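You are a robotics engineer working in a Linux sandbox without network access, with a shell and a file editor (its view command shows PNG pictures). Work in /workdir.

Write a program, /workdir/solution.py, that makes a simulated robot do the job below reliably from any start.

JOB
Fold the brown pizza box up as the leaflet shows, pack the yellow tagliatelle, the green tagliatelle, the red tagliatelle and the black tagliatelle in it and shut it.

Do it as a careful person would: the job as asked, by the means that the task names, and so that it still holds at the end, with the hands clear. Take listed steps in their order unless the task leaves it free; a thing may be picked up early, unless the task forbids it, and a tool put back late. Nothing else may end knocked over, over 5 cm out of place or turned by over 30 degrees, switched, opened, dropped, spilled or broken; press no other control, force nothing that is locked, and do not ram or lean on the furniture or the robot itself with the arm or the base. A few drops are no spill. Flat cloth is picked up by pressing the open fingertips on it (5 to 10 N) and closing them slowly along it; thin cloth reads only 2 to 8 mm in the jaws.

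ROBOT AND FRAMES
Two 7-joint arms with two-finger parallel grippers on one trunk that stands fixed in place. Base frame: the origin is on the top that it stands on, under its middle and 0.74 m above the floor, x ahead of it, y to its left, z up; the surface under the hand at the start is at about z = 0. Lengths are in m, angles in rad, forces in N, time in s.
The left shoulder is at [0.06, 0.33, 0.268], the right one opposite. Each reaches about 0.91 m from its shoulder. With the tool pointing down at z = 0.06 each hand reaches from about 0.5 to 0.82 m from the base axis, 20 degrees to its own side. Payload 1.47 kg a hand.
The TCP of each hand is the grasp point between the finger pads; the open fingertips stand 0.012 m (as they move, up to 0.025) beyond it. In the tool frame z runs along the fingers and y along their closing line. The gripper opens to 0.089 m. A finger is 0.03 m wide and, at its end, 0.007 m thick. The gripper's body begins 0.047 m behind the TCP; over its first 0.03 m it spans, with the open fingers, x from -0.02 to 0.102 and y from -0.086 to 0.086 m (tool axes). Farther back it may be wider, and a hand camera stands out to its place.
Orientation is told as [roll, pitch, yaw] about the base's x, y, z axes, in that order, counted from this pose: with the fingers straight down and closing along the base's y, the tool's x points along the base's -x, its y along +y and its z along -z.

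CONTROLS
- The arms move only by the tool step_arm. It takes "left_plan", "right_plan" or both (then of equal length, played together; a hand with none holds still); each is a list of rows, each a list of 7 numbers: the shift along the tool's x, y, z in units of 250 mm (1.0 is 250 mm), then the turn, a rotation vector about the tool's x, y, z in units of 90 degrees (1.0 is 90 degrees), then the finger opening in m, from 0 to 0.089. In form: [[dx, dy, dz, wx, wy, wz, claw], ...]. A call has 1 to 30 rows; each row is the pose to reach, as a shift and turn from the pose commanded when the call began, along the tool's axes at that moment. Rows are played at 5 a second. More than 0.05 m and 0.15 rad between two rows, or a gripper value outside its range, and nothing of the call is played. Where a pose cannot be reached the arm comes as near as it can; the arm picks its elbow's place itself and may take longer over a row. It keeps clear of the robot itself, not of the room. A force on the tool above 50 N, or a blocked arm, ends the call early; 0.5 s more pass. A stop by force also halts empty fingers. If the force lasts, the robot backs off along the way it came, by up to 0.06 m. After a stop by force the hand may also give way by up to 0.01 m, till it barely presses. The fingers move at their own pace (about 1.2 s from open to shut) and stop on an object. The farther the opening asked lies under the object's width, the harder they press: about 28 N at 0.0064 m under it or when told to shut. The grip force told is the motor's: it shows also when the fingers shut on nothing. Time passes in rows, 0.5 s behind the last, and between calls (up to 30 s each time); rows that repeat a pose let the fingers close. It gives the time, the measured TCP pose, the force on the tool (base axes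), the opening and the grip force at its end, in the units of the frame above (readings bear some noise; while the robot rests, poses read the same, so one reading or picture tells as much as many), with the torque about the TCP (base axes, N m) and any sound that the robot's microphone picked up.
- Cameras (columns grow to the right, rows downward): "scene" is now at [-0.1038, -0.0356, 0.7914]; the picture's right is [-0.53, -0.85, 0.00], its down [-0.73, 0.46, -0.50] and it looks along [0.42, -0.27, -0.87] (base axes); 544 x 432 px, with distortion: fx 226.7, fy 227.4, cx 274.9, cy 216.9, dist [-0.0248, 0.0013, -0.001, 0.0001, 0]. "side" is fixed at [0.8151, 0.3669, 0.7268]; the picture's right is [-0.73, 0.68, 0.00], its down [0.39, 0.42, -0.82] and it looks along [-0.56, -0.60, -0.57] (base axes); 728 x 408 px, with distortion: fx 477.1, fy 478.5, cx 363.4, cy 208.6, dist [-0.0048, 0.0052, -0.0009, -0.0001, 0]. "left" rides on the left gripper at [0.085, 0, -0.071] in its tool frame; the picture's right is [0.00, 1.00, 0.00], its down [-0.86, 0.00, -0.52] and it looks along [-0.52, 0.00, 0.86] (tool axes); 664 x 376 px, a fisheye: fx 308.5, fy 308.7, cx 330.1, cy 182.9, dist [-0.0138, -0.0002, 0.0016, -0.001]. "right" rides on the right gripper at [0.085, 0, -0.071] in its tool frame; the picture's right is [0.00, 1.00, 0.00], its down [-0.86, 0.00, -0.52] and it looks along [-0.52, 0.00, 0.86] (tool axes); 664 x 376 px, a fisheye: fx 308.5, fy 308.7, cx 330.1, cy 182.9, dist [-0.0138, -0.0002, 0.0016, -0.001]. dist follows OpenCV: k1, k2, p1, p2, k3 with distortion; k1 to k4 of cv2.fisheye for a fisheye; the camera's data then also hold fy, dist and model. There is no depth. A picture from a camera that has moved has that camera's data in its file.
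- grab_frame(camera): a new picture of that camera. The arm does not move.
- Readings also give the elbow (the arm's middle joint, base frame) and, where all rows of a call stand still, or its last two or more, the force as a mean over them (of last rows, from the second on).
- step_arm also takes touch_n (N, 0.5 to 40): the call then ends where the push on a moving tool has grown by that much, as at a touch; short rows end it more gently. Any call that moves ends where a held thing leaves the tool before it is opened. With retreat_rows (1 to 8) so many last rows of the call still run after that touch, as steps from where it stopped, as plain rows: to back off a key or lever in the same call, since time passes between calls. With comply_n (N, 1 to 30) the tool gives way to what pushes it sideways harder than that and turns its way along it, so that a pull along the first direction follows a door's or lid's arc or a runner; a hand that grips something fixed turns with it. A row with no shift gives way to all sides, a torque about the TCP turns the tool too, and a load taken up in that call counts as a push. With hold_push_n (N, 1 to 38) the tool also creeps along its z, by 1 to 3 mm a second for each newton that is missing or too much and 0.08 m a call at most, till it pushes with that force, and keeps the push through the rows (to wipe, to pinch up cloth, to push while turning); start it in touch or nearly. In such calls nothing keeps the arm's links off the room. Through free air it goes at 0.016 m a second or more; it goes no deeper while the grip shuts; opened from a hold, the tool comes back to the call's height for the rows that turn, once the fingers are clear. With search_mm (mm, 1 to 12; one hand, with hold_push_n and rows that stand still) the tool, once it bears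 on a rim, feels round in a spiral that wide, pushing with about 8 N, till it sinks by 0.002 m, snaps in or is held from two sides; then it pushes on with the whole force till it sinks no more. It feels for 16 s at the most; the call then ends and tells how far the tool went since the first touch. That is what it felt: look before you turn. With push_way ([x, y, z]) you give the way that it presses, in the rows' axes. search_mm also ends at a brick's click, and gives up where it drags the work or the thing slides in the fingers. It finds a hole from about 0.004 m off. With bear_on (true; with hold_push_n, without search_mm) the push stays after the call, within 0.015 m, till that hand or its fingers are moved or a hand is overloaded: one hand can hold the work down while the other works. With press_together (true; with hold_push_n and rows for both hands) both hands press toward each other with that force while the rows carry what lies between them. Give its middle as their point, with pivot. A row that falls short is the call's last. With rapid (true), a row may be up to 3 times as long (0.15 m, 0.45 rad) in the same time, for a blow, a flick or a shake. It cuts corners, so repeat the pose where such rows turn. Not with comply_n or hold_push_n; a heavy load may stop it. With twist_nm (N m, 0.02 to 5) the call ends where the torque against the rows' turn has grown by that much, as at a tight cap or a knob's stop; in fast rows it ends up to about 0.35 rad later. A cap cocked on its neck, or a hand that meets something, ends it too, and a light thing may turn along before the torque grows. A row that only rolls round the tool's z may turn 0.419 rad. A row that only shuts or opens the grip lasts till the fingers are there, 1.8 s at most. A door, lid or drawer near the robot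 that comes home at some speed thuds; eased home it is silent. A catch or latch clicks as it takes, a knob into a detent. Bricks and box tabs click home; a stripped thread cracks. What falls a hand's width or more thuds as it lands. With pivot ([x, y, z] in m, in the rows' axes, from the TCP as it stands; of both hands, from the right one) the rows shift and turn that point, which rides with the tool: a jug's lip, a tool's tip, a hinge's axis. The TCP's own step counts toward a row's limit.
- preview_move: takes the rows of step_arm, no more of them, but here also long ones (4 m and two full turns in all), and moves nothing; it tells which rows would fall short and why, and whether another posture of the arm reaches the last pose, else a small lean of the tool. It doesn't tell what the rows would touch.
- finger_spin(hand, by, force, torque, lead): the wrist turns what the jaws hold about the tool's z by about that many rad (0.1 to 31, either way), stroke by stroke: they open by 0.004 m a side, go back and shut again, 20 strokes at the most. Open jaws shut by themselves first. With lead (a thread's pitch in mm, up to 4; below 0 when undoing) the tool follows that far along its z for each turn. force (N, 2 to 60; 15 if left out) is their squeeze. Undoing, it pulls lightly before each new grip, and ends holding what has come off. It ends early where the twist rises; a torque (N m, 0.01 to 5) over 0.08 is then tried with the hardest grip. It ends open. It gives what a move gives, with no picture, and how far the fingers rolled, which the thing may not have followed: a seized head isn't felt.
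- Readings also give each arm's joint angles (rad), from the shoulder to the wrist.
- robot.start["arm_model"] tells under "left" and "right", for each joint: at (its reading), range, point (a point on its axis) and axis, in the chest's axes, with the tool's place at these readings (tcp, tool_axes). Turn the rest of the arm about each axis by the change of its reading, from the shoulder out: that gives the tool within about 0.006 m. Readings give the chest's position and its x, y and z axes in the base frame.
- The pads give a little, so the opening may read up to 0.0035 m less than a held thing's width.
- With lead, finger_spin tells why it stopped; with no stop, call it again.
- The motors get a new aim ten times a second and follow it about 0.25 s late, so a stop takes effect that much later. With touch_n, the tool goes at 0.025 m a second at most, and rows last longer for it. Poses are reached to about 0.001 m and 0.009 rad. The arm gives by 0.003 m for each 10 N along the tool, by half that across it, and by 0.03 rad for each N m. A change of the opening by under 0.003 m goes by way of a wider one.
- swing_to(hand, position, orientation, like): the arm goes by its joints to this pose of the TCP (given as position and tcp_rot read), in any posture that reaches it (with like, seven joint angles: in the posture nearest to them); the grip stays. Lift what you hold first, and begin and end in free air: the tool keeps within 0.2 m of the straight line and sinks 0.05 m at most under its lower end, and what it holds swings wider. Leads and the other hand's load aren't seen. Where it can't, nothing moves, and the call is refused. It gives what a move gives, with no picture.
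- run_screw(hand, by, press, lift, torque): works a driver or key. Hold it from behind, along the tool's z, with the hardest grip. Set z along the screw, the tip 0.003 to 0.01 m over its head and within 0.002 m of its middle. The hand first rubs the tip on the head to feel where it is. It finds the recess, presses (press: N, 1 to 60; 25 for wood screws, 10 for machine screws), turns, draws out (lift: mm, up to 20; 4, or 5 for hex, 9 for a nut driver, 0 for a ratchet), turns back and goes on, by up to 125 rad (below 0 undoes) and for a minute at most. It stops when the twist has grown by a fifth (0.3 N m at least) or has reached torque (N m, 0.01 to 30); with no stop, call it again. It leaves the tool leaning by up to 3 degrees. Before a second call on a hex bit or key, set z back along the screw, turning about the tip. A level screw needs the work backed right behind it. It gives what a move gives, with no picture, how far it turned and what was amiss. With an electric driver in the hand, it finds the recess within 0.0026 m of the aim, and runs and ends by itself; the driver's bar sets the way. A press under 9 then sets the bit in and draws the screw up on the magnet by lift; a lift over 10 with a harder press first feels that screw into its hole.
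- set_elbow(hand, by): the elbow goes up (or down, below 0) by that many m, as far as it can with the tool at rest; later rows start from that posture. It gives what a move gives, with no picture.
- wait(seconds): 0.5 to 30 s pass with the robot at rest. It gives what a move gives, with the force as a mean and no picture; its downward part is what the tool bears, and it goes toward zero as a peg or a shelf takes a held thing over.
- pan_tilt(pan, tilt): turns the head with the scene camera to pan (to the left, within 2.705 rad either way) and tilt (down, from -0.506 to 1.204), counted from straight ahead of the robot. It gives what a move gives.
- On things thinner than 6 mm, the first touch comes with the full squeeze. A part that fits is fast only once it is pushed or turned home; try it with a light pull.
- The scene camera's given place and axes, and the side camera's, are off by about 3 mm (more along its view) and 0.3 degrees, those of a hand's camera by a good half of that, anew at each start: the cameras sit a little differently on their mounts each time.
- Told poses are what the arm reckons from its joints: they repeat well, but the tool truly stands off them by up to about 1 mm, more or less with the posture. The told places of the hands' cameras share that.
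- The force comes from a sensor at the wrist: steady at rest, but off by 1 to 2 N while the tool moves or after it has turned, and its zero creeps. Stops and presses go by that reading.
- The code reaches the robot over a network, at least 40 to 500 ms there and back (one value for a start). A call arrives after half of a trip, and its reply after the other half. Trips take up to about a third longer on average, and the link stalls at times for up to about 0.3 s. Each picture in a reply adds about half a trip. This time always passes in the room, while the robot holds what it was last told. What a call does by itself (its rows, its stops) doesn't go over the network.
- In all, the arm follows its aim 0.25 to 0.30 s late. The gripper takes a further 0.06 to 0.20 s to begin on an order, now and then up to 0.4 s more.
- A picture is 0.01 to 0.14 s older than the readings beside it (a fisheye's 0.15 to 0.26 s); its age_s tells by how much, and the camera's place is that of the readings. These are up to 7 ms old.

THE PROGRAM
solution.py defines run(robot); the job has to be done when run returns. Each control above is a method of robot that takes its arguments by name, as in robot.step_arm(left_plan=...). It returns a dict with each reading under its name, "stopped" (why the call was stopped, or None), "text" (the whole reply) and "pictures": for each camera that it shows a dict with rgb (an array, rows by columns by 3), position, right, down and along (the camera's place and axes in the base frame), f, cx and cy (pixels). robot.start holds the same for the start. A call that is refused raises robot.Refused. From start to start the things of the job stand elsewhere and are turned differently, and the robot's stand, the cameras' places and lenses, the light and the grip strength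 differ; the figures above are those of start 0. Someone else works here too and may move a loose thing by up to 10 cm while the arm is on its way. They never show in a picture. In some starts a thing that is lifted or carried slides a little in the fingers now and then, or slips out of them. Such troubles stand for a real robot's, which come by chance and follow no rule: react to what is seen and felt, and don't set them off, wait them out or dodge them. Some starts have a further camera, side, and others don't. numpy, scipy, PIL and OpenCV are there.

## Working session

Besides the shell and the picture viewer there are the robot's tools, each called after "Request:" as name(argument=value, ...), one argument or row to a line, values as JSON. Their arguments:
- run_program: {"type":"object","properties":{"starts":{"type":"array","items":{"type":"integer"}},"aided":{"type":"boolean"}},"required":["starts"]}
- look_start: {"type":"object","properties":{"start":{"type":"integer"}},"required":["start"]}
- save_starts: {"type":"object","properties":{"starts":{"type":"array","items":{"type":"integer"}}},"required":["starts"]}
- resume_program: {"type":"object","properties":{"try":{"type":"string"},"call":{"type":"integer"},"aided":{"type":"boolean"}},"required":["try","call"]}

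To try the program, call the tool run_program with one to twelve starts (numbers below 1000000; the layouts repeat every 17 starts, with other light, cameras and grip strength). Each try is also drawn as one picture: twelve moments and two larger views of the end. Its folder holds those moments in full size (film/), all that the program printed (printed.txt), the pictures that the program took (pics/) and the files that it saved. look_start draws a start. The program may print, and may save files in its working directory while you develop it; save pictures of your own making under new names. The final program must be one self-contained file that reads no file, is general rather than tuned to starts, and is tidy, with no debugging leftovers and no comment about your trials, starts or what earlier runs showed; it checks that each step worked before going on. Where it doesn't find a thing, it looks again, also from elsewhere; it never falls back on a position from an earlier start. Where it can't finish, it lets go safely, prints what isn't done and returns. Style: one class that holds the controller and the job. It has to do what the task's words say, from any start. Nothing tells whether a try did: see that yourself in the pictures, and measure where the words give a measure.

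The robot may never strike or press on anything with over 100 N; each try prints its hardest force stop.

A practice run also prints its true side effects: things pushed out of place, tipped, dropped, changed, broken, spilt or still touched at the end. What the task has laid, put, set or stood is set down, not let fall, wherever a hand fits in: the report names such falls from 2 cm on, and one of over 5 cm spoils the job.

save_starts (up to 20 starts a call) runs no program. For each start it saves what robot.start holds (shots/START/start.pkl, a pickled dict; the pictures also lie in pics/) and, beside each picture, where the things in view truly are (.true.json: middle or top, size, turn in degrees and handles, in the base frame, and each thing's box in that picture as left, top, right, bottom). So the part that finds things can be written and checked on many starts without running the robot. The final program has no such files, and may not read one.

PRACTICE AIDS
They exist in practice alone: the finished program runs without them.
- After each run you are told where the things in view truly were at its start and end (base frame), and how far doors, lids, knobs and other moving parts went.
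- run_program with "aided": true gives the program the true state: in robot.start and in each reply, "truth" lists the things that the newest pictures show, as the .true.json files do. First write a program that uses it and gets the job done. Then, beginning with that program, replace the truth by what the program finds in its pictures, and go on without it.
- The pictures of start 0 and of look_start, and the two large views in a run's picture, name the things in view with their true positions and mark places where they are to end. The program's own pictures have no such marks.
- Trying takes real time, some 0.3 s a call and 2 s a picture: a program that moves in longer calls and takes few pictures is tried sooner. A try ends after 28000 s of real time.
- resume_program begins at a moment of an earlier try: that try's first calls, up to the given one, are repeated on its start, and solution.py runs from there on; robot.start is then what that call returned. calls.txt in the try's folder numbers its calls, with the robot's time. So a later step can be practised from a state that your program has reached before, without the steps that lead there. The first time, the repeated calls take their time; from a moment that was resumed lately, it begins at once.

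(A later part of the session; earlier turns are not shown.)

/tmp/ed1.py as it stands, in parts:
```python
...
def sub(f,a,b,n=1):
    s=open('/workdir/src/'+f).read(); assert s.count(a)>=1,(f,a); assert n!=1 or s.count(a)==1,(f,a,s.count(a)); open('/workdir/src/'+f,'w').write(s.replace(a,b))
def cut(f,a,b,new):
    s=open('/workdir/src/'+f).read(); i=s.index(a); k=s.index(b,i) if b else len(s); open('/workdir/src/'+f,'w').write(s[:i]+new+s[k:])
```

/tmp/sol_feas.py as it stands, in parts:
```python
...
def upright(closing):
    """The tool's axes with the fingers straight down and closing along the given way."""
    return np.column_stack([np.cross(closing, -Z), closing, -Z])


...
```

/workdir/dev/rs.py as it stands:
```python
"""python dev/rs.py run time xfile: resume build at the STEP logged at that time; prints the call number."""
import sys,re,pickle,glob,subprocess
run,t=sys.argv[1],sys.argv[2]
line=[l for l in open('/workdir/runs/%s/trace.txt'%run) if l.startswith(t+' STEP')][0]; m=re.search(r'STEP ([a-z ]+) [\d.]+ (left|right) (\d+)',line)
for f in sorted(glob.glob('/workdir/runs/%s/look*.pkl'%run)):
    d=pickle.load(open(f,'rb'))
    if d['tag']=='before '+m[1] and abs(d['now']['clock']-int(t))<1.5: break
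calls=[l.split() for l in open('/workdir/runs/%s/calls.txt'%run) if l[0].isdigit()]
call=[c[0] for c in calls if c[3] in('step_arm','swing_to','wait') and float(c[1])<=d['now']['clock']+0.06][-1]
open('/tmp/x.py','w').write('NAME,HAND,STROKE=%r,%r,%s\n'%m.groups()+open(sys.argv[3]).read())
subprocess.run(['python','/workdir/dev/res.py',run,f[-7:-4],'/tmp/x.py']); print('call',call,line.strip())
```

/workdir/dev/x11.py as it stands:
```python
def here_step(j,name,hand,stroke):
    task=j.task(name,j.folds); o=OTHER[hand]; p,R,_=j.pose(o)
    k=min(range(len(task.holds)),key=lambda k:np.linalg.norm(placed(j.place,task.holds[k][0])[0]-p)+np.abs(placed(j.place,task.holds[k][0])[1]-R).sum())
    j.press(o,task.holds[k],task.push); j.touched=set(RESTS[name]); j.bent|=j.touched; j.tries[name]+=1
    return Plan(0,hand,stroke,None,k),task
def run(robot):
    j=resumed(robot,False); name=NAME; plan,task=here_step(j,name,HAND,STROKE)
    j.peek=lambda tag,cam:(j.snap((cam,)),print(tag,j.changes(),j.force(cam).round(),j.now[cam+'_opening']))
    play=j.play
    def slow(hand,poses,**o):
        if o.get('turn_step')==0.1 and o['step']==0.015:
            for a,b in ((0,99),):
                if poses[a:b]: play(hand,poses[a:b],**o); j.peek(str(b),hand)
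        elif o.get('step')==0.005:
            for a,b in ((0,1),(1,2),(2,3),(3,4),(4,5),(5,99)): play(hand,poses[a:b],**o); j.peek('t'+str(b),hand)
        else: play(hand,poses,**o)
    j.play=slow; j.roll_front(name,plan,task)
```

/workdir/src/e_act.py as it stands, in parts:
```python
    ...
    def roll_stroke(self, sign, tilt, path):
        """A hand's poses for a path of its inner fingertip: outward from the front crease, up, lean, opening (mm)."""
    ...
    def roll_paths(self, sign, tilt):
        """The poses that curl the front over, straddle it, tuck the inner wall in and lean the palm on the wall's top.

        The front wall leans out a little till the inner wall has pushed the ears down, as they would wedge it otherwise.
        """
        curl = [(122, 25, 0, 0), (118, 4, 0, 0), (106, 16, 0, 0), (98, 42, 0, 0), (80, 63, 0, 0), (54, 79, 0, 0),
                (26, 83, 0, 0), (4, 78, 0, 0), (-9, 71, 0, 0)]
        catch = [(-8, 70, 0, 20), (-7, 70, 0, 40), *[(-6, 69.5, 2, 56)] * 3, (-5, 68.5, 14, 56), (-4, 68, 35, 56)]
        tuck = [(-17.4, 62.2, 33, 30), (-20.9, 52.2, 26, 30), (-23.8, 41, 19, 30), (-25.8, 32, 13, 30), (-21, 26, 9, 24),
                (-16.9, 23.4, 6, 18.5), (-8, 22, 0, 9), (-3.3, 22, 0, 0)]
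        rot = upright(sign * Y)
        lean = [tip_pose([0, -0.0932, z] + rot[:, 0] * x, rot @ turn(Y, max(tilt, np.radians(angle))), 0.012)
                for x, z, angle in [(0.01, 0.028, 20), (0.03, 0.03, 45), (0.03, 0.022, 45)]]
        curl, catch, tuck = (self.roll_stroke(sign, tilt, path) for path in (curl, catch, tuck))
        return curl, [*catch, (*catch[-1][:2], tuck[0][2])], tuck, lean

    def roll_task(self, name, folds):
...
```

```bash
cd /workdir && cat src/f_see.py; cat dev/aid.py; cat dev/model.py
```

```text
    # ---- seeing ----

    def look_from(self, point, hands=HANDS, height=0.5):
        """Holds a hand's camera straight over a point; lists the hand that got there, if any."""
        yaws = np.arange(12) * np.pi / 6
        rots = turn(Z, yaws) @ TOOL_DOWN @ turn(Y, LENS_TILT)
        strokes = [[(np.array([*point[:2], height]) - rot @ LENS, rot, WIDE)] for rot in rots]
        for plan in self.solo_plans(strokes, hands, np.abs(np.sin(yaws)))[:3]:
            if self.arrange(plan.goals, {plan.hand: WIDE}):
                self.trace("lookout", point, plan.hand, plan.stroke, round(plan.cost, 2))
                return [plan.hand]
        return []

    def shot(self, camera, picture=None):
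        """A picture, and the pixels in it that the robot doesn't hide."""
        picture = picture or self.robot.grab_frame(camera=camera)["pictures"][camera]
        centres = [self.balls(hand, self.joints(hand), self.pose(hand)[2]) for hand in HANDS]
        radii = [self.arms[hand]["radius"] for hand in HANDS]
        for p, rot, gap in map(self.pose, HANDS):
            centres.append(p + (FINGER_BALLS * [1, gap / 2 + 0.004, 1] + fingertip(gap) * Z) @ rot.T)
            radii.append(np.full(len(FINGER_BALLS), 0.01))
        for a, b, radius in self.fixed_parts():
            centres.append(np.linspace(a, b, int(np.linalg.norm(np.subtract(b, a)) / radius) + 2))
            radii.append(np.full(len(centres[-1]), radius))
        return camera, picture, uncovered(picture, np.vstack(centres), np.concatenate(radii))

    def view(self, camera, picture, clear):
        return View(camera, picture, layers(picture, self.tints[camera], clear), 1.0 if camera in HANDS else 0.4)

    def views(self, *cameras):
        return [self.view(*self.shot(camera)) for camera in cameras]

    def survey(self):
        """Looks down on the table from several points till everything on it is found."""
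        shots = [self.shot(*entry) for entry in self.now["pictures"].items() if entry[0] in CAMERAS]
        self.map_room()
        for hand in HANDS:
            self.shift(hand, max(HEADROOM + 0.05 - self.tip(hand)[2], 0) * Z)
        for count, point in enumerate(LOOKOUTS, 1):
            shots += [self.shot(hand) for hand in self.look_from(point, [("right",), ("left",), HANDS][min(count, 3) - 1])]
            if count >= 4 and self.find_all(shots):
                self.map_room()
                return
        raise Hitch("the box and the leaflet are not to be seen")

    def find_all(self, shots):
        """Finds the table, the leaflet, the blank, the nests and whatever else lies about."""
        for camera in {shot[0] for shot in shots}:
            self.tints[camera] = table_tint([picture for name, picture, _ in shots if name == camera])
        views = [self.view(*shot) for shot in shots]
        green = sum(lay_out(view, MAP, table=1).area for view in views)
        top = ndimage.binary_opening(green > 0.5 + sum(lay_out(view, MAP, floor=0.5).area for view in views), iterations=3)
        if top.sum() < 1000:
            return False
        parts = ndimage.label(ndimage.binary_dilation(top, iterations=25))[0]
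        top &= parts == np.bincount(parts[top]).argmax()
        centre, size, yaw = cv2.minAreaRect(MAP[top][:, :2].astype("f4"))
        yaw = (yaw + 90 * (size[0] > size[1]) + 90) % 180 - 90
        self.table = np.array([*centre, np.radians(yaw), *np.sort(size) / 2 + CELL / 2])
        inside = self.table_margin(MAP) > 0
        sheets = [lay_out(view, MAP, paper=0.6, floor=0.3, table=-1) for view in views]
        leaflet, paper = locate([sheet._replace(area=np.minimum(sheet.area, inside)) for sheet in sheets], leaflet_solids(HOME))
        sheets = [lay_out(view, MAP, box=1) for view in views]
        open_to = [cover(sheet, leaflet_solids(leaflet)) == 0 for sheet in sheets]
        blank = carried(SLABS, panel_frames(HOME, {}))
        place, card = locate([sheet._replace(area=sheet.area * seen * inside) for sheet, seen in zip(sheets, open_to)], blank)
        self.trace("support", paper, card)
        if min(paper, card) < 30000:
            return False
        other = sum(lay_out(view, MAP, seen=1, table=-1).area * seen for view, seen in zip(views, open_to))
        under = ndimage.binary_dilation(cover(sheets[0], standing(blank, place)))
        loose = ndimage.binary_opening((other > 0.5) & (other > 2 * green) & inside & ~under, np.ones((3, 3)))
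        self.leaflet, self.place = leaflet, place
        self.clutter = CELL * np.where(loose, 0.5 - ndimage.distance_transform_edt(loose), ndimage.distance_transform_edt(~loose) - 0.5)
        self.fit_box(views)
        for colour in NEST_SPOTS:
            self.find_nest(colour, views)
        loose &= 2 * sum(lay_out(view, MAP, card=1).area for view in views) < other
        for foot in self.nests.values():
            loose &= np.linalg.norm(MAP - foot, axis=-1) > 0.05
        self.odds = MAP[ndimage.binary_opening(loose, np.ones((3, 3)))]
        return True

    def past_leaflet(self, sheet):
        """Blanks out what the leaflet hides, unless the camera is right beside it."""
        hidden = cover(sheet, leaflet_solids(self.leaflet)) * (sheet.eye[2] > LEAFLET[2])
        return sheet._replace(area=sheet.area * (hidden == 0))

    def seek_nest(self, colour, views):
        """Finds a nest in the views at hand, or else by looking down from one point after another."""
        points = iter([self.nests.get(colour, self.place), self.place, *LOOKOUTS])
        while not self.find_nest(colour, views):
            point = next(points, None)
            if point is None:
                raise Hitch(f"the {colour} tagliatelle is not to be seen")
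            views = self.views("scene", *self.look_from(point))

    def look(self, tag, views=()):
        """Brings what is known about the box up to date; gives the views."""
        views = [*views, *self.views("scene", *HANDS)]
        self.fit_box(views)
        return views

    def inspect(self):
        """Takes a thorough look at the box, from either end."""
        views = []
        for depth in (-0.16, 0.2):
            views += self.views(*self.look_from(standing(depth * Y, self.place), height=0.36))
        return self.look("inspect", views[:-1])

    def find_nest(self, colour, views):
        """Finds a nest by its colour, and by the colour around it whether it stands on the table, the board or the box."""
        def evidence(grid):
            sheets = [self.past_leaflet(lay_out(view, grid, seen=-1, **{colour: 2})) for view in views]
            return [sheet._replace(area=sheet.area * np.clip(4 * unit(sheet.eye - grid)[..., 2] - 1.6, 0, 1).astype("f4"))
                    for sheet in sheets]

        votes = sum(np.maximum(sheet.area, 0.15 * sheet.area) for sheet in evidence(MAP + 0.02 * Z))
        votes = cv2.GaussianBlur(votes, (0, 0), 1.5) - cv2.GaussianBlur(np.maximum(votes, 0), (0, 0), 5)
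        votes *= (self.table_margin(MAP) > 0.01) * (leaflet_distance(self.leaflet, MAP) > 0.01)
        if colour in self.nests:
            votes *= 1 + np.exp(-(np.linalg.norm(MAP - self.nests[colour], axis=-1) / 0.1) ** 2)
        foot = MAP.reshape(-1, 3)[votes.argmax()]
        ring = foot + turn(Z, np.arange(24).reshape(4, 6) * np.pi / 12) @ X * 0.036
        card, table = np.sum([view.weight * np.sum(seen_at(view, ring, "card", "table"), (1, 2)) for view in views], 0)
        on_box = any(cv2.pointPolygonTest(outline[:, :2].astype("f4"), foot[:2], False) > 0
                     for outline in outlines(self.place, self.folds).values() if outline[:, 2].max() < 0.01)
        level = CARD if on_box else BOARD if card > table else 0.0
        sheets = evidence(table_grid(foot, 0.1, 0.001))
        foot, _ = climb(lambda foot: support(sheets, nest_solid(foot)), foot + level * Z, 0.008 * np.eye(3)[:2], 4)
        inside, near = ([support([sheet._replace(area=np.maximum(sheet.area, 0))], solid) for sheet in sheets]
                        for solid in (nest_solid(foot), 1.8 * nest_solid(HOME) + foot))
        self.trace("nest", colour, foot, votes.max(), np.round(inside), np.round(near))
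        if sum(inside) < max(1000, 0.7 * sum(near)):
            return False
        self.nests[colour] = foot
        return True

    def box_sheets(self, views):
        """What the views tell about the box around its place. The leaflet's drawings and the board look like card."""
        grid, sheets = table_grid(standing(0.08 * Y, self.place), 0.52, 0.004), []
        corners = np.vstack(list(outlines(self.place, self.folds).values()))
        for view in views:
            area, rims = (cv2.GaussianBlur(layer, (0, 0), 0.8) for layer in seen_at(view, grid, "box", "rim"))
            sheet = Sheet(view.picture["position"], grid[0, 0, :2], 0.004, area)
            leaflet = ndimage.binary_dilation(cover(sheet, leaflet_solids(self.leaflet)), iterations=2)
            hides = leaflet_distance(self.leaflet, np.linspace(sheet.eye, corners, 40)[:-2]).min() < 0
            trust = view.weight * ~(leaflet & (hides | (area > 0))) * ((area < 0) | (sample(self.clutter, grid) > 0.005))
            sheets.append(sheet._replace(area=trust * np.minimum(area, 0.6 * area), rims=RIM_WEIGHT * trust * rims))
        return sheets

    def guess_box(self, views):
        """Roughly the place and the folds that best explain the views, as one row of numbers."""
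        expected = np.r_[self.place, [self.folds[name] for name in FOLDS]]
        doubt, sheets = np.r_[0.01, 0.01, 0.04, np.full(len(FOLDS), 10.0)], self.box_sheets(views)
        hidden = PANELS if self.folds["lid"] > 45 else [name for name in PANELS if "inner wall" in self.done and "front" in name]
        rims = {name: points for name, points in RIMS.items() if name in self.bent and name not in hidden or name == "base"}

        def score(values):
            frames = panel_frames(values[:3], dict(zip(FOLDS, values[3:])))
            return (support(sheets, carried(SLABS, frames), carried(rims, frames))
                    - PRIOR * np.log1p(np.abs(values - expected) / doubt).sum())

        axes, moves = np.eye(len(expected)), turn(Z, self.place[2]).T
        moves[2] = 4 * (Z + 0.07 * moves[0])
        moves = moves @ axes[:3]

        def guesses(values):
            rows = []
            for guess in FOLD_GUESSES:
                if set(guess) <= self.touched and (len(guess) > 1 or len(self.touched) < 3):
                    rows.append(values.copy())
                    rows[-1][[3 + FOLDS.index(name) for name in guess]] = list(guess.values())
            return sorted(rows, key=score)

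        best = max((climb(score, start, 0.024 * moves, 4)[0] for start in [expected, *guesses(expected)[-2:]]), key=score)
        best = max([best, *guesses(best)[-1:]], key=score)
        return climb(score, best, np.vstack([0.004 * moves, 8 * axes[3:][self.loose_folds()]]), 2)[0]

    def loose_folds(self):
        """Tells for each fold whether it has been worked on since it was last known, and stands free."""
        free = self.touched if len(self.touched) < 3 else self.touched & {"front wall", "lid"}
        if "back wall" in self.bent and self.folds["back wall"] < 80:
            free = free | {"back wall", "lid"}
        return np.array([name in free for name in FOLDS])

    def fit_box(self, views):
        """Fits the box to its outline in the views, and learns on the way how the cameras sit on their mounts."""
        values, loose = self.guess_box(views), self.loose_folds()
        count, jumped = len(values), np.linalg.norm((values[:3] - self.place) * [1, 1, 0.3]) > 0.012
        prior = np.r_[values[:3] if jumped else self.place, values[3:], self.mounts]
        doubt = np.r_[0.004, 0.004, 0.02, np.where(loose, 6.0, [2.5 if name in self.bent else 0.7 for name in FOLDS])]
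        stiffness = linalg.block_diag(np.diag(doubt ** -2), np.linalg.inv(self.mount_doubt))
        values = np.r_[values, self.mounts]

        def edges_at(values):
            return carried(EDGES, panel_frames(values[:3], dict(zip(FOLDS, values[3:]))))

        for tolerance in (0.005, 0.003, 0.002, 0.0012, 0.0012):
            edges, nudges = edges_at(values), 0.01 * np.diag(doubt)
            solids = carried(SLABS, panel_frames(values[:3], dict(zip(FOLDS, values[3:]))))
            motion = np.stack([(edges_at(values[:count] + nudge) - edges)[:, 0] / nudge.sum() for nudge in nudges], -1)
            normal, pull = stiffness.copy(), stiffness @ (prior - values)
            for view in views:
                mount = count + 6 * CAMERAS.index(view.camera) + np.arange(6)
                axes = np.array([view.picture[key] for key in ("right", "down", "along")])
                eye, spin = view.picture["position"] + values[mount[:3]] @ axes, values[mount[3:]] @ axes
                turned = dict(zip(("right", "down", "along"), axes + np.cross(spin, axes)), position=eye)
                chosen, across, offset, pixel = outline_offsets(view._replace(picture={**view.picture, **turned}), solids, edges)
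                rows = np.zeros((len(chosen), len(values)))
                rows[:, :count] = np.einsum("nk,nkp->np", across, motion[chosen])
                rows[:, mount] = -np.hstack([across @ axes.T, np.cross(edges[chosen, 0] - eye, across) @ axes.T])
                weight = 1 / (EDGE_NOISE ** 2 + (3 * pixel) ** 2) / (1 + (offset / (tolerance + pixel)) ** 2) ** 2
                normal += rows.T @ (rows * weight[:, None])
                pull += rows.T @ (offset * weight)
            values = values + np.linalg.solve(normal, pull)
        covariance = np.linalg.inv(normal)
        self.place, self.mounts = values[:3], values[count:]
        self.mount_doubt = covariance[count:, count:] + (MOUNT_DRIFT * np.diag(MOUNT_DOUBT)) ** 2
        self.folds.update(zip(FOLDS, np.where(loose, values[3:count], prior[3:count])))
        return np.sqrt(np.diag(covariance)[:3])


import time,pickle,json
np.set_printoptions(linewidth=200,suppress=True,precision=3)
def short(n): return ''.join(w[0] for w in n.split()).upper()
class Dev(PizzaBoxJob):
    """Logging and the truth beside the job."""
    verbose=False; record=True; loud=False
    def __init__(s,robot):
        if 'arm_model' not in robot.start: robot.start['arm_model']=ARM_MODEL
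        super().__init__(robot)
        s.known={}; s.tfolds=dict(s.folds); s.tplace=None; s.t0=time.time(); s.shots=0; s.fake=type(robot).__name__=='Fake'; s.last={}
        s.digest(robot.start.get('truth',[]))
    def log(s,*a,when=True):
        if not when: return
        if s.fake or s.loud: print('%.0f'%s.now['clock'],*a)
        else: open('trace.txt','a').write(' '.join(map(str,('%.0f !'%s.now['clock'],)+a))+'\n')
    def trace(s,*a):
        if s.verbose: s.log('  ',*a)
        elif not s.fake: open('trace.txt','a').write(' '.join(map(str,('%.0f'%s.now['clock'],)+a))+'\n')
    def digest(s,truth):
        d={t['name']:t for t in truth}; s.known.update(d)
        for k,t in d.items():
            if 'now' in t: s.tfolds[k[16:]]=t['now']
        if 'brown pizza box' in d:
            b=d['brown pizza box']; o=np.array(b['centre'][:2]); yaw=np.radians(b['yaw']); num=den=0
            fr=panel_frames((0,0,0),s.tfolds)
            for k,t in d.items():
                n=k[16:]
                if 'pivot' in t and n in('lid flap','lid','wall top','back wall','front wall'):
                    R,sh=fr[n]; m=(R@PANELS[n][1]+sh)[:2]; v=np.array(t['pivot'][:2])-o; w=m@m
                    if w>0.005: num+=w*np.clip(wrap(np.arctan2(v[1],v[0])-np.arctan2(m[1],m[0])-yaw),-0.012,0.012); den+=w
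            yaw+=num/(den+0.005)
            if s.tplace is not None: yaw=s.tplace[2]+wrap(yaw-s.tplace[2])
            s.tplace=np.array([*o,yaw])
        return d
    def snap(s,cams):
        pics={}; truth=[]
        for c in cams:
            r=s.robot.grab_frame(camera=c); truth+=r.get('truth',[]); pics.update(r.get('pictures',{}))
        s.digest(truth); return pics,truth
    def changes(s):
        out=' '.join('%s=%.0f'%(short(k),v) for k,v in s.tfolds.items() if abs(v-s.last.get(k,0))>1.6)
        s.last.update({k:v for k,v in s.tfolds.items() if abs(v-s.last.get(k,0))>1.6}); return out
    def peek(s,tag,cam):
        if s.fake or 'truth' not in s.robot.start: return
        s.snap((cam,)); s.trace(' ',tag,s.changes(),'F',s.force(cam).round() if cam in HANDS else '')
    def state(s):
        return dict(q={h:s.joints(h).tolist() for h in HANDS},gap={h:s.aim[h][2] for h in HANDS},place=np.array(s.place).tolist(),folds=dict(s.folds),leaflet=np.array(s.leaflet).tolist(),table=np.array(s.table).tolist(),
                    nests={k:list(v) for k,v in s.nests.items()},tplace=np.array(s.tplace).tolist(),tfolds=dict(s.tfolds),clock=s.now['clock'],known=s.known)
class Seeing(Dev):
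    """The real thing; the truth, if there is any, is only logged."""
    def __init__(s,robot):
        super().__init__(robot); s.aided='truth' in robot.start; s.recent=[]; s.errs=[]
    def shot(s,camera,picture=None):
        if picture is None:
            r=s.robot.grab_frame(camera=camera); s.digest(r.get('truth',[])); picture=r['pictures'][camera]
        out=super().shot(camera,picture); s.recent.append((camera,{**picture,'rgb':cv2.imencode('.png',picture['rgb'])[1]},np.packbits(out[2])))
        return out
    def belief(s):
        return pickle.loads(pickle.dumps({k:getattr(s,k) for k in KEEP}))
    def fit_box(s,views):
        before=s.belief(); sd=super().fit_box(views); s.sd=sd*[1000,1000,57.3]; s.before=before; return sd
    def dump(s,tag,n):
        if s.record: pickle.dump(dict(tag=tag,shots=s.recent[-n:],before=s.before,after=s.belief(),now={k:v for k,v in s.now.items() if k not in('pictures','truth')},tplace=s.tplace,tfolds=dict(s.tfolds),known=s.known),open('look%03d.pkl'%s.shots,'wb'))
        s.recent=s.recent[-3:]; s.shots+=1
        d=(s.place-s.before['place'])*[1000,1000,57.3]; moved='moved %s'%d.round(1) if np.abs(d*[1,1,4]).max()>(6 if tag.startswith('before') else 14) and tag!='survey' else ''
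        if s.aided:
            e=np.r_[seen_from(s.tplace,s.place*[1,1,0])[:2]*1000,np.degrees(wrap(s.place[2]-s.tplace[2]))]; s.errs.append(e)
            bad=' '.join('%s %.0f/%.0f'%(short(k),v,s.tfolds[k]) for k,v in s.folds.items() if abs(v-s.tfolds[k])>(20 if 'ear' in k else 8))
            err='ERR %s'%e.round(1) if np.abs(e*[1,1,4]).max()>3.5 else ''; ch=s.changes()
        else:
            bad=err=''; s.tfolds=dict(s.folds); ch=s.changes() if not tag.startswith('before') else ''
        (s.log if bad or err or moved or tag=='inspect' else s.trace)(' look',s.shots-1,tag,ch,moved,err,bad and 'BAD '+bad)
    def survey(s):
        super().survey(); s.dump('survey',len(s.recent))
    def look(s,tag,views=()):
        out=super().look(tag,views); s.dump(tag,len(out)+(tag=='inspect')); return out
    def find_nest(s,colour,views):
        ok=super().find_nest(colour,views); t=s.known.get(colour+' tagliatelle')
        if ok and t:
            e=1000*(s.nests[colour]-[*t['centre'][:2],t['foot_top_z'][0]]); (s.log if np.abs(e).max()>5 else s.trace)('nest error',colour,e.round())
        s.log('NEST NOT FOUND',colour,when=not ok)
        if s.record and len(views)==1: pickle.dump(dict(colour=colour,shots=s.recent[-1:],before=s.belief(),known=s.known),open('nest%03d_%d.pkl'%(s.shots,s.now['clock']),'wb'))
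        return ok
KEEP=('place','folds','leaflet','table','clutter','odds','nests','tints','mounts','mount_doubt','bent','touched','done','tries')
class Aided(Dev):
    """For dry runs: no pictures."""
    def survey(s):
        k=s.known; y=k['leaflet']['yaw']
        s.table=np.array([0.168,-0.037,np.radians(45.6),0.345,0.6] if y>-60 else [0.29,0.17 if k['leaflet']['centre'][1]>0.1 else -0.13,0,0.35,0.6])
        s.leaflet=np.array([*k['leaflet']['centre'][:2],np.radians(y)]); s.map_room(); s.place=s.tplace.copy(); s.odds=np.zeros((0,3))
        s.nests={c:np.array([*k[c+' tagliatelle']['centre'][:2],k[c+' tagliatelle']['foot_top_z'][0]]) for c in NEST_SPOTS}
        d=np.full(MAP.shape[:2],1.0)
        for n,t in k.items():
            if n in('pasta board','crumb tray') or 'tagliatelle' in n:
                l=np.abs(seen_from([*t['centre'][:2],np.radians(t['yaw'])],MAP)[...,:2])-np.array(t['size'][:2])/2
                d=np.minimum(d,np.linalg.norm(np.maximum(l,0),axis=-1)+np.minimum(l.max(-1),0))
        s.clutter=d
    def look(s,tag,views=()): return []
    def views(s,*c): return []
    def find_nest(s,c,views): return True
    def put(s,c,hand,tilt):
        super().put(c,hand,tilt); s.nests[c]=standing(np.array([*NEST_SPOTS[c],CARD]),s.place)
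ARM_MODEL={'left': {'at': [0.81507, 0.13788, 0.08796, 1.60186, -0.01204, 1.4022, -2.23769], 'range': [[-3.05433, 3.05433], [-2.02458, 2.05949], [-3.05433, 3.05433], [-0.05236, 3.15905], [-3.05433, 3.05433], [-1.65806, 3.10669], [-3.05433, 3.05433]], 'point': [[0.06, 0.33, 0.0], [0.06, 0.33, 0.0], [0.0876, 0.3007, 0.2903], [0.1198, 0.2598, 0.2831], [0.3373, -0.0152, 0.302], [0.3373, -0.0152, 0.302], [0.3843, -0.075, 0.205]], 'axis': [[0.0, 0.0, -1.0], [0.7278, 0.6858, 0.0], [-0.0943, 0.1001, -0.9905], [0.7847, 0.6198, -0.0121], [-0.6095, 0.7749, 0.1677], [0.786, 0.6182, -0.0001], [0.0001, 0.0001, 1.0]], 'slides': [False, False, False, False, False, False, False], 'tcp': [0.3843, -0.075, 0.0552], 'tool_axes': [[-1.0, 0.0005, 0.0001], [0.0005, 1.0, -0.0001], [-0.0001, -0.0001, -1.0]]}, 'right': {'at': [-1.38719, -0.26651, -0.14085, 1.99055, -0.03648, 1.41546, 1.62595], 'range': [[-3.05433, 3.05433], [-2.02458, 2.05949], [-3.05433, 3.05433], [-0.05236, 3.15905], [-3.05433, 3.05433], [-1.65806, 3.10669], [-3.05433, 3.05433]], 'point': [[0.06, -0.33, 0.0], [0.06, -0.33, 0.0], [0.0459, -0.2542, 0.2827], [0.0478, -0.3048, 0.2964], [0.0637, -0.6548, 0.3198], [0.0637, -0.6548, 0.3198], [0.0678, -0.7307, 0.2227]], 'axis': [[0.0, 0.0, 1.0], [0.9832, 0.1827, 0.0], [-0.0481, 0.2589, 0.9647], [0.9982, 0.0476, 0.037], [0.0528, -0.9865, -0.1551], [0.9986, 0.0533, 0.0009], [0.0009, 0.0004, -1.0]], 'slides': [False, False, False, False, False, False, False], 'tcp': [0.0679, -0.7306, 0.0729], 'tool_axes': [[-1.0, 0.0019, -0.0009], [0.0019, 1.0, 0.0004], [0.0009, 0.0004, -1.0]]}}
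```

```bash
cd /workdir && cat src/b_see.py; diff dev/src_v9/e_act.py src/e_act.py; diff -rq dev/src_v9 src
```

```text
def tints(rgb):
    """Each pixel's tint (log of red and of blue over green) and its log brightness."""
    light = np.log(cv2.GaussianBlur(rgb.astype("f4"), (0, 0), 0.8) + 6)
    return light[..., ::2] - light[..., 1:2], light[..., 1]


def table_tint(pictures):
    """The tint that a camera gives the table: there the tints of table, card, paper and floor are all common."""
    tint = np.vstack([tint[light > 3.7] for tint, light in (tints(picture["rgb"]) for picture in pictures)])
    counts = ndimage.gaussian_filter(np.histogram2d(*tint.T, 200, [(-1, 1)] * 2)[0], 2)
    score = sum(weight * np.log(30 + np.roll(counts, np.round(-100 * np.array(TINTS[kind])).astype(int), (0, 1)))
                for kind, weight in (("table", 3), ("card", 1), ("paper", 1), ("floor", 0.5)))
    return np.array(np.unravel_index(score.argmax(), score.shape)) / 100 - 0.995


def project(picture, points):
    """The pixels (column, row) at which a camera shows some points."""
    x, y, z = np.moveaxis((points - picture["position"]) @ np.transpose([picture[k] for k in ("right", "down", "along")]), -1, 0)
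    k = picture["dist"]
    if picture["model"] == "fisheye":
        across = np.hypot(x, y) + 1e-9
        angle = np.minimum(np.arctan2(across, z), 1.6)
        scale = angle * np.polyval([*k[3::-1], 1], angle ** 2) / across
        u, v = x * scale, y * scale
    else:
        x, y = (np.clip(value / np.maximum(z, 1e-6), -2, 2) for value in (x, y))
        square = x * x + y * y
        scale = np.polyval([k[4], k[1], k[0], 1], square) + 2 * (k[2] * y + k[3] * x)
        u, v = x * scale + k[3] * square, y * scale + k[2] * square
    return np.stack([picture["cx"] + picture["f"] * u, picture["cy"] + picture["fy"] * v], -1).astype("f4")


def uncovered(picture, centres, radii):
    """Tells for each pixel that it lies in the camera's image circle and that none of the balls hides it."""
    rows, columns = np.indices(picture["rgb"].shape[:2])
    off_axis = np.hypot(columns - picture["cx"], rows - picture["cy"]) / picture["f"]
    clear = (off_axis < (1.02 if picture["model"] == "fisheye" else 2)).astype(np.uint8)
    for way, radius in zip(centres - picture["position"], radii):
        distance = np.linalg.norm(way)
        if distance > 1.2 * radius and way @ picture["along"] > 0:
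            side = unit(np.cross(way, picture["right"])) * radius / np.sqrt(1 - (radius / distance) ** 2)
            rim = picture["position"] + way + turn(way / distance, np.arange(14) * np.pi / 7) @ side
            cv2.fillPoly(clear, [project(picture, rim).round().astype(np.int32)], 0)
    return clear > 0


def layers(picture, table, clear):
    """How strongly each pixel speaks for each kind of thing, given the table's tint."""
    tint, light = tints(picture["rgb"])
    apart = np.array([np.hypot(*np.moveaxis(tint - np.float32(table + known), -1, 0)) for known in TINTS.values()])
    kinds = apart.argmin(0)
    found = {kind: clear & (kinds == k) for k, kind in enumerate(TINTS)}
    level = np.median(np.r_[light[found["table"] | found["card"]], 4.6])
    found["black"] = (light < level - 0.8) & (found["paper"] | found["floor"])
    for kind in ("paper", "floor"):
        found[kind] &= ~found["black"]
    plain = found["table"] | found["card"] | found["paper"] | found["floor"]
    found["box"] = plain * np.clip((apart[[0, 2, 3]].min(0) - apart[1]) / 0.06, -1, 1)
    slope = np.hypot(*(cv2.Sobel(light, cv2.CV_32F, *way) for way in ((1, 0), (0, 1)))) / 8
    found["rim"] = np.clip(slope / 0.06 - 0.25, 0, 1) * ndimage.binary_erosion(found["card"], iterations=2)
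    found["seen"] = clear
    return {kind: layer.astype("f4") for kind, layer in found.items()}


def table_grid(centre, half, cell):
    """Points on the table around a centre, indexed by x and y."""
    steps = np.arange(-half, half, cell)
    return np.stack(np.meshgrid(centre[0] + steps, centre[1] + steps, 0.0, indexing="ij"), -1)[:, :, 0]


def seen_at(view, points, *kinds):
    """A view's layers where it shows a grid of points."""
    pixels = project(view.picture, points)
    return [cv2.remap(view.layers[kind], pixels, None, cv2.INTER_LINEAR) for kind in kinds]


def lay_out(view, grid, **worth):
    """A sheet on a grid, where each kind of thing that the view shows counts as given."""
    area = sum(value * layer for value, layer in zip(worth.values(), seen_at(view, grid, *worth)))
    return Sheet(view.picture["position"], grid[0, 0, :2], grid[1, 0, 0] - grid[0, 0, 0], view.weight * area)


def shadow(sheet, points):
    """The cells of a sheet behind some points, as its camera sees them."""
    scale = sheet.eye[2] / np.maximum(sheet.eye[2] - points[..., 2:], 0.01)
    return (sheet.eye[:2] + (points[..., :2] - sheet.eye[:2]) * scale - sheet.corner) / sheet.cell


def cover(sheet, solids):
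    """Marks the cells of a sheet that lie behind convex solids."""
    covered = np.zeros(sheet.area.shape, np.uint8)
    for corners in (16 * shadow(sheet, solids)[..., ::-1]).round().astype(np.int32):
        cv2.fillConvexPoly(covered, cv2.convexHull(corners), 1, shift=4)
    return covered


def support(sheets, solids, rims=()):
    """How much speaks for convex solids standing there (square mm), and for cut edges running through some points."""
    total = 0.0
    for sheet in sheets:
        covered = cover(sheet, solids)
        total += cv2.mean(sheet.area, covered)[0] * cv2.countNonZero(covered) * (1000 * sheet.cell) ** 2
        if len(rims):
            total += ndimage.map_coordinates(sheet.rims, shadow(sheet, rims).T, order=1).sum()
    return total


def climb(score, start, steps, rounds):
    """The nearest summit of a score, found by trying each value in turn in ever smaller steps."""
    best, top = np.array(start, float), score(np.array(start, float))
    for scale in 0.5 ** np.arange(rounds):
        for _ in range(3):
            before = top
            for step in scale * steps:
                for sign in (1, -1):
                    origin = top
                    while (value := score(best + sign * step)) > top:
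                        best, top = best + sign * step, value
                    if top > origin:
                        break
            if top == before:
                break
    return best, top


def standing(solids, place):
    return solids @ turn(Z, place[2]).T + place * [1, 1, 0]


def locate(sheets, solids):
    """Searches the whole map for the place at which some solids get the most support; gives it and that support."""
    def score(place):
        return support(sheets, standing(solids, place))

    above, evidence, starts = Sheet(1000 * Z, -40 * CELL, CELL, np.empty((81, 81))), sum(sheet.area for sheet in sheets), []
    for yaw in np.arange(24) * np.pi / 12:
        fit = cv2.filter2D(evidence, -1, cover(above, standing(solids, yaw * Z)).astype("f4"), borderType=cv2.BORDER_CONSTANT)
        starts.append(MAP.reshape(-1, 3)[fit.argmax()] + yaw * Z)
    return max((climb(score, start, np.diag([0.03, 0.03, 0.12]), 5) for start in sorted(starts, key=score)[-6:]),
               key=lambda entry: entry[1])


def carried(shapes, frames):
    """Points that are given on the flat blank for each panel, once the panels stand in their frames."""
    return np.concatenate([points @ frames[name][0].T + frames[name][1] for name, points in shapes.items()])


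def outline_offsets(view, solids, edges):
    """Where a view shows the box's outline: for the edge points on it, the way outward and how far off it lies."""
    eye, (point, along, out, up) = view.picture["position"], np.moveaxis(edges, 1, 0)
    across = unit(np.cross(point - eye, along - point))
    across *= np.sign(dot(across, out - point))[:, None]
    face = np.sign(dot(across, up - point))[:, None] * (up - point)
    sheet = Sheet(eye, point[:, :2].mean(0) - 0.6, 0.0015, np.empty((800, 800)))
    beyond = shadow(sheet, point + face + 0.003 * across)
    chosen = np.flatnonzero(ndimage.map_coordinates(cover(sheet, solids), beyond.T, order=0, cval=1) == 0)
    if not len(chosen):
        return chosen, across[chosen], np.zeros(0), np.zeros(0)
    pixel, steps = np.linalg.norm(point - eye, axis=1)[chosen] / view.picture["f"], np.arange(-18, 19)
    line = (point + face)[chosen, None] + (pixel[:, None] * steps)[..., None] * across[chosen, None]
    windows = np.lib.stride_tricks.sliding_window_view(seen_at(view, line, "box")[0], 9, axis=1)
    fall = windows @ np.array([1, 1, 1, 0.5, 0, -0.5, -1, -1, -1]) / 7
    best = (fall - 0.015 * np.abs(steps[4:-4])).argmax(1)
    rows = np.arange(len(chosen))
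    offset, good = pixel * (steps[4:-4][best] + windows[rows, best].sum(1) / 2), fall[rows, best] > 0.8
    return chosen[good], across[chosen[good]], offset[good], pixel[good]


def leaflet_solids(place):
    """The corners of the leaflet's foot and of its face."""
    wide, deep, high = np.array(LEAFLET) / [2, 2, 1]
    ends = [[(-deep, 0), (deep, 0)], [(-deep, 0), (high * np.tan(LEAFLET_LEAN) - deep, high)]]
    return standing(np.array([[(x, y, z) for x in (-wide, wide) for y, z in sheet] for sheet in ends]), place)


def nest_solid(foot):
    ring = turn(Z, np.arange(16) * np.pi / 8) @ X * NEST_RADIUS
    return np.vstack([ring + 0.001 * Z, 0.93 * ring + NEST_HEIGHT * Z])[None] + foot


def card_shapes():
    """For each panel: its convex slabs, points on its cut edges, and points all round with their own axes."""
    slabs, rims, edges = {}, {}, {}
    for name, (_, crease, out, outline) in PANELS.items():
        parts = [outline[4:8], outline[:4], outline[8:]] if name == "inner wall" else [outline]
        slabs[name] = np.array([np.vstack([np.resize(part, (7, 3)) + side * CARD / 2 * Z for side in (1, -1)]) for part in parts])
        points = subdivided(outline, 0.006)
        along = np.roll(points, -1, 0) - points
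        points = points + along / 2
        outward = np.cross(along, Z) * np.sign(np.cross(points - outline.mean(0), along)[:, 2].sum())
        edges[name] = np.stack([points, points + along, points + outward, points + CARD / 2 * Z], 1)
        rims[name] = points[((points - crease) @ out > 0.008) & (name.split()[-1] in BENDS)]
    return slabs, rims, edges


SLABS, RIMS, EDGES = card_shapes()
232,241d231
<     def straddle(self, front, top, inner, low):
<         """Where the fingertips stand that hold the front's three creases at these angles (see roll_stroke)."""
<         ways = [np.array([np.cos(t), np.sin(t)]) for t in np.radians(np.cumsum([front, top, inner]))]
<         normals = [np.array([way[1], -way[0]]) for way in ways]
<         outer = [0, 1.5] + low * ways[0] + 1.5 * normals[0]
<         tip = [0, 1.5] + 53.6 * ways[0] + 6.6 * ways[1] + 35 * ways[2] + 1.5 * normals[2]
<         lean = max(np.arctan2(tip[1] - outer[1], outer[0] - tip[0]), 0)
<         gap = (outer - tip) @ normals[0] / (normals[0] @ [np.cos(lean), -np.sin(lean)])
<         return (*tip, np.degrees(lean), gap)
< 
243c233,236
<         """The poses that curl the front over, straddle it, tuck the inner wall in and lean the palm on the wall's top."""
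---
>         """The poses that curl the front over, straddle it, tuck the inner wall in and lean the palm on the wall's top.
> 
>         The front wall leans out a little till the inner wall has pushed the ears down, as they would wedge it otherwise.
>         """
247,249c240,241
<         tuck = [self.straddle(*state) for state in [
<             (80, 13, 82, 44), (90, 12, 78, 44), (90, 15, 90, 38), (90, 35, 90, 26), (90, 55, 90, 20), (90, 75, 90, 20)]]
<         tuck += [(-8, 22, 0, 9), (-3.3, 22, 0, 0)]
---
>         tuck = [(-17.4, 62.2, 33, 30), (-20.9, 52.2, 26, 30), (-23.8, 41, 19, 30), (-25.8, 32, 13, 30), (-21, 26, 9, 24),
>                 (-16.9, 23.4, 6, 18.5), (-8, 22, 0, 9), (-3.3, 22, 0, 0)]
286,287c278,279
<         if self.now[hand + "_opening"] > 0.028:
<             raise Hitch("a finger caught on the front wall")
---
>         if not 0.002 < self.now[hand + "_opening"] < 0.028:
>             raise Hitch("the fingers did not close on the double wall")
Files dev/src_v9/e_act.py and src/e_act.py differ
```

```bash
cd /workdir && cat /tmp/ed1.py; cat dev/res.py dev/st.py; cat > /tmp/e.py <<'E'
exec(open('/tmp/ed1.py').read())
cut('e_act.py','        catch = [(-8, 70, 0, 20)','        rot = upright(sign * Y)\n        lean = [','''        catch = [(-8, 70, 0, 20), (-7, 70, 0, 40), *[(-6, 69.5, 2, 56)] * 3, (-5, 68.5, 14, 56), (-4, 68, 35, 56),
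                 (-3, 68, 35, 52), (-2, 68, 36, 48), (-2, 68, 37, 44), (-4, 68, 38, 40), (-8, 68, 38, 35), (-12, 67, 38, 30)]
        tuck = [(-20, 66, 38, 30), (-21, 60, 33, 30), (-22, 52, 26, 30), (-23.8, 41, 19, 30), (-25.8, 32, 13, 30),
                (-21, 26, 9, 24), (-16.9, 23.4, 6, 18.5), (-8, 22, 0, 9), (-3.3, 22, 0, 0)]
''')
sub('e_act.py','''        curl, catch, tuck = (self.roll_stroke(sign, tilt, path) for path in (curl, catch, tuck))
        return curl, [*catch, (*catch[-1][:2], tuck[0][2])], tuck, lean
''','''        return *(self.roll_stroke(sign, tilt, path) for path in (curl, catch, tuck)), lean
''')
E
python /tmp/e.py; sed -n 230,250p src/e_act.py
sed -i 's/for a,b in ((0,99),):/for a,b in (((0,99),) if len(poses)<12 else ((0,7),(7,99))):/; s/(4,5),(5,99))/(4,5),(5,6),(6,99))/' dev/x11.py
python dev/rs.py 067_start116 335 dev/x11.py
```

```text
import re
def sub(f,a,b,n=1):
    s=open('/workdir/src/'+f).read(); assert s.count(a)>=1,(f,a); assert n!=1 or s.count(a)==1,(f,a,s.count(a)); open('/workdir/src/'+f,'w').write(s.replace(a,b))
def cut(f,a,b,new):
    s=open('/workdir/src/'+f).read(); i=s.index(a); k=s.index(b,i) if b else len(s); open('/workdir/src/'+f,'w').write(s[:i]+new+s[k:])
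"""python dev/res.py run look xfile: builds solution.py that resumes with the belief after that look."""
import sys,pickle,base64,zlib,subprocess,glob
d=pickle.load(open('/workdir/runs/%s/look%03d.pkl'%(sys.argv[1],int(sys.argv[2])),'rb'))
b=base64.b64encode(zlib.compress(pickle.dumps({k:d[k] for k in('after','tplace','tfolds','known')}))).decode()
open('/tmp/xr.py','w').write('''
import base64,zlib
BELIEF=pickle.loads(zlib.decompress(base64.b64decode(%r)))
def resumed(robot,loud=True):
    j=Seeing(robot); j.loud=loud; j.aided=True
    for k,v in BELIEF['after'].items(): setattr(j,k,v)
    j.tplace=BELIEF['tplace']; j.tfolds=BELIEF['tfolds']; j.known=BELIEF['known']; j.last=dict(j.tfolds); j.map_room(); j.shots=100
    return j
'''%b+open(sys.argv[3]).read())
subprocess.run(['/workdir/dev/mk.sh','/tmp/xr.py'])
print(d['tag'],d['now']['clock'],d['after']['place'],d['tplace'])
"""Offline test of the survey."""
from vt import *
import vt
def load(n):
    d=pickle.load(open('/workdir/runs/047_start%s/survey.pkl'%n,'rb')); r=R(); r.start=d['start']; j=PizzaBoxJob(r); j.log=lambda *a,**k:0; j.trace=(lambda *a:print('    ',*a)) if V else j.log; shots=[]
    for s in d['shots']:
        setup(j,s)
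        for c,p in s['pics'].items():
            if c in SKIP or c=='scene' and s is not d['shots'][0]: continue
            shots.append(j.shot(c,{**p,'rgb':cv2.imdecode(p['rgb'],1)}))
    return d,j,shots
V=0; SKIP=()
if __name__=='__main__':
    for kv in sys.argv[1:]:
        if '=' in kv: exec(kv)
    ims=[]
    for n in [a for a in sys.argv[1:] if '=' not in a] or (17,20,21,23,27,31,32,33):
        d,j,shots=load(n); t=time.time(); ok=j.find_all(shots); k=d['known']
        if not ok: print(n,'NOT FOUND',j.table); continue
        lf=np.array([*k['leaflet']['centre'][:2],np.radians(k['leaflet']['yaw'])]); e=lambda a,b:np.r_[(a-b)[:2]*1000,np.degrees(wrap(a[2]-b[2]))].round(1)
        print(n,'%.1fs'%(time.time()-t),'table',j.table*[1,1,57.3,1,1],'leaf',e(j.leaflet,lf),'box',e(j.place,d['tplace']),*['%s%s'%(c[0],(1000*(j.nests[c]-[*k[c+' tagliatelle']['centre'][:2],k[c+' tagliatelle']['foot_top_z'][0]])).round() if c in j.nests else '??') for c in NEST_SPOTS])
        im=np.zeros(MAP.shape,np.uint8); im[j.table_margin(MAP)>0]=(60,110,60); im[j.clutter==0]=(0,0,255); im[leaflet_distance(j.leaflet,MAP)<0]=255
        im[tuple(((j.odds-MAP[0,0])/CELL).round().astype(int).T[:2])]=(255,0,255)
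        im[cover(Sheet(1000*Z,MAP[0,0,:2],CELL,im[...,0]),carried(SLABS,panel_frames(j.place,{})))>0]=(80,160,200)
        ims.append(cv2.resize(im[::-1,::-1][10:-25,10:-10],None,fx=2,fy=2,interpolation=0))
    while len(ims)%4: ims.append(ims[0]*0)
    cv2.imwrite('/workdir/pics/m.png',np.vstack([np.hstack(ims[i:i+4]) for i in range(0,len(ims),4)]))
        return poses

    def roll_paths(self, sign, tilt):
        """The poses that curl the front over, straddle it, tuck the inner wall in and lean the palm on the wall's top.

        The front wall leans out a little till the inner wall has pushed the ears down, as they would wedge it otherwise.
        """
        curl = [(122, 25, 0, 0), (118, 4, 0, 0), (106, 16, 0, 0), (98, 42, 0, 0), (80, 63, 0, 0), (54, 79, 0, 0),
                (26, 83, 0, 0), (4, 78, 0, 0), (-9, 71, 0, 0)]
        catch = [(-8, 70, 0, 20), (-7, 70, 0, 40), *[(-6, 69.5, 2, 56)] * 3, (-5, 68.5, 14, 56), (-4, 68, 35, 56),
                 (-3, 68, 35, 52), (-2, 68, 36, 48), (-2, 68, 37, 44), (-4, 68, 38, 40), (-8, 68, 38, 35), (-12, 67, 38, 30)]
        tuck = [(-20, 66, 38, 30), (-21, 60, 33, 30), (-22, 52, 26, 30), (-23.8, 41, 19, 30), (-25.8, 32, 13, 30),
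                (-21, 26, 9, 24), (-16.9, 23.4, 6, 18.5), (-8, 22, 0, 9), (-3.3, 22, 0, 0)]
        rot = upright(sign * Y)
        lean = [tip_pose([0, -0.0932, z] + rot[:, 0] * x, rot @ turn(Y, max(tilt, np.radians(angle))), 0.012)
                for x, z, angle in [(0.01, 0.028, 20), (0.03, 0.03, 45), (0.03, 0.022, 45)]]
        return *(self.roll_stroke(sign, tilt, path) for path in (curl, catch, tuck)), lean

    def roll_task(self, name, folds):
        strokes, hover = [], 0.14 if self.tries[name] else 0.09
        for sign, tilt in ROLL_GRIPS:
before inner wall 334.8 [ 0.24020382  0.19036445 -0.00366443] [ 0.24        0.189      -0.00745765]
call 218 335 STEP inner wall 2.83 right 3 [0.027 0.071 0.03 ]
```

Request:
resume_program(
  try="067_start116",
  call=218,
  aided=true,
)

```text
start 116: the program crashed; ended at 372 s after 35 calls; force stops 0; side effects: tasting box is still touched; tasting box front is still touched; tasting box roll is still touched; tasting box inner is still touched; picture: runs/070_start116/film.png
truly, at the start (base frame, m): brown pizza box middle [0.061, 0.166, 0.002], turned -6.0 degrees; yellow tagliatelle middle [0.545, -0.12, 0.014], turned 92.0 degrees; brown pizza box inside top [0.061, 0.168, 0.003], turned -6.0 degrees; green tagliatelle middle [0.536, -0.273, 0.014], turned 26.0 degrees; red tagliatelle middle [0.191, -0.137, 0.026], turned 173.0 degrees; black tagliatelle middle [0.196, -0.225, 0.026], turned -147.0 degrees; leaflet middle [0.48, 0.202, 0.133], turned -88.0 degrees; crumb tray middle [0.37, -0.32, 0.01], turned -3.0 degrees; brown pizza box right side middle [0.179, 0.154, 0.002], turned to 0.0 degrees (shut 90.0, open 0.0); brown pizza box right back ear middle [0.19, 0.276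, 0.002], turned to 0.0 degrees (shut 90.0, open 0.0); brown pizza box right front ear middle [0.166, 0.032, 0.002], turned to -0.0 degrees (shut 90.0, open 0.0); pasta board middle [0.144, -0.183, 0.006], turned -87.0 degrees
truly, at the end (base frame, m): brown pizza box middle [0.241, 0.189, 0.002], turned -1.0 degrees; yellow tagliatelle middle [0.548, -0.149, 0.014], turned 79.0 degrees; brown pizza box inside top [0.241, 0.19, 0.003], turned -1.0 degrees; green tagliatelle middle [0.536, -0.273, 0.014], turned 26.0 degrees; red tagliatelle middle [0.191, -0.137, 0.026], turned 173.0 degrees; black tagliatelle middle [0.196, -0.225, 0.026], turned -147.0 degrees; brown pizza box wall top middle [0.24, 0.091, 0.058], turned to 6.2 degrees (shut 90.0, open 0.0); brown pizza box front wall middle [0.24, 0.091, 0.028], turned to 88.1 degrees (shut 90.0, open 0.0); brown pizza box inner wall middle [0.24, 0.117, 0.057], turned to 94.2 degrees (shut 90.0, open 0.0); brown pizza box right back ear middle [0.309, 0.287, 0.032], turned to 79.2 degrees (shut 90.0, open 0.0); brown pizza box back wall middle [0.242, 0.312, 0.002], turned to 0.2 degrees (shut 90.0, open 0.0); brown pizza box right front ear middle [0.306, 0.094, 0.032], turned to 89.2 degrees (shut 90.0, open 0.0); brown pizza box left front ear middle [0.172, 0.096, 0.033], turned to 89.2 degrees (shut 90.0, open 0.0); brown pizza box right side middle [0.336, 0.188, 0.028], turned to 81.3 degrees (shut 90.0, open 0.0); brown pizza box left back ear middle [0.174, 0.288, 0.033], turned to 80.3 degrees (shut 90.0, open 0.0); brown pizza box left side middle [0.144, 0.19, 0.028], turned to 79.5 degrees (shut 90.0, open 0.0)
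truly, parts that move: brown pizza box right side turns from 90 (shut) to 0 (open) degrees: 0 at the start, 0 to 87.3 on the way, 81.3 at the end; brown pizza box right back ear turns from 90 (shut) to 0 (open) degrees: 0 at the start, 0 to 79.2 on the way, 79.2 at the end; brown pizza box right front ear turns from 90 (shut) to 0 (open) degrees: -0 at the start, -0 to 127.8 on the way, 89.2 at the end; brown pizza box inner wall turns from 90 (shut) to 0 (open) degrees: 0.3 at the start, 0.3 to 94.2 on the way, 94.2 at the end; brown pizza box wall top turns from 90 (shut) to 0 (open) degrees: 0.4 at the start, 0.1 to 13.7 on the way, 6.2 at the end; brown pizza box front wall turns from 90 (shut) to 0 (open) degrees: 0.1 at the start, -0.1 to 94.2 on the way, 88.1 at the end; brown pizza box left front ear turns from 90 (shut) to 0 (open) degrees: 81 at the start, 81 to 108.9 on the way, 89.2 at the end; brown pizza box back wall turns from 90 (shut) to 0 (open) degrees: 0 at the start, 0 to 0.5 on the way, 0.2 at the end
99 FW=60 WT=14 IW=84 RS=84 RFE=84 [ 1. -2.  2.] 0.0
roll  [ 1. -2.  2.] 0.0
7 FW=52 WT=10 IW=93 RFE=82 [ 0. -2.  2.] 0.056
99 FW=77 WT=5 IW=80 RS=82 RFE=87 LFE=86 [ 0. -4.  4.] 0.0296
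roll  [ 0. -4.  4.] 0.0296
t1 FW=86 IW=75 RFE=89 LFE=96 [ 1. -4.  3.] 0.0296
t2 FW=88 LS=73 [ 1.  0. 13.] 0.032
t3 FW=91 IW=78 RFE=98 LS=76 LFE=103 [-0.  2. 19.] 0.032
t4 FW=94 WT=9 RFE=128 LS=78 LFE=109 [ 0. -3. 31.] 0.032
t5 IW=81 RFE=123 [ 0. -4. 43.] 0.0376
t6 WT=6 IW=86 RFE=119 [ 0.  0. 47.] 0.04
t99 FW=88 IW=94 RFE=89 LS=80 LFE=89 [ 2. -2.  4.] 0.0308
roll  [ 2. -2.  4.] 0.0308
Traceback (most recent call last):
  File "solution.py", line 2165, in run
    j.play=slow; j.roll_front(name,plan,task)
                 ~~~~~~~~~~~~^^^^^^^^^^^^^^^^
  File "solution.py", line 1508, in roll_front
    raise Hitch("the fingers did not close on the double wall")
<run_path>.Hitch: the fingers did not close on the double wall
```

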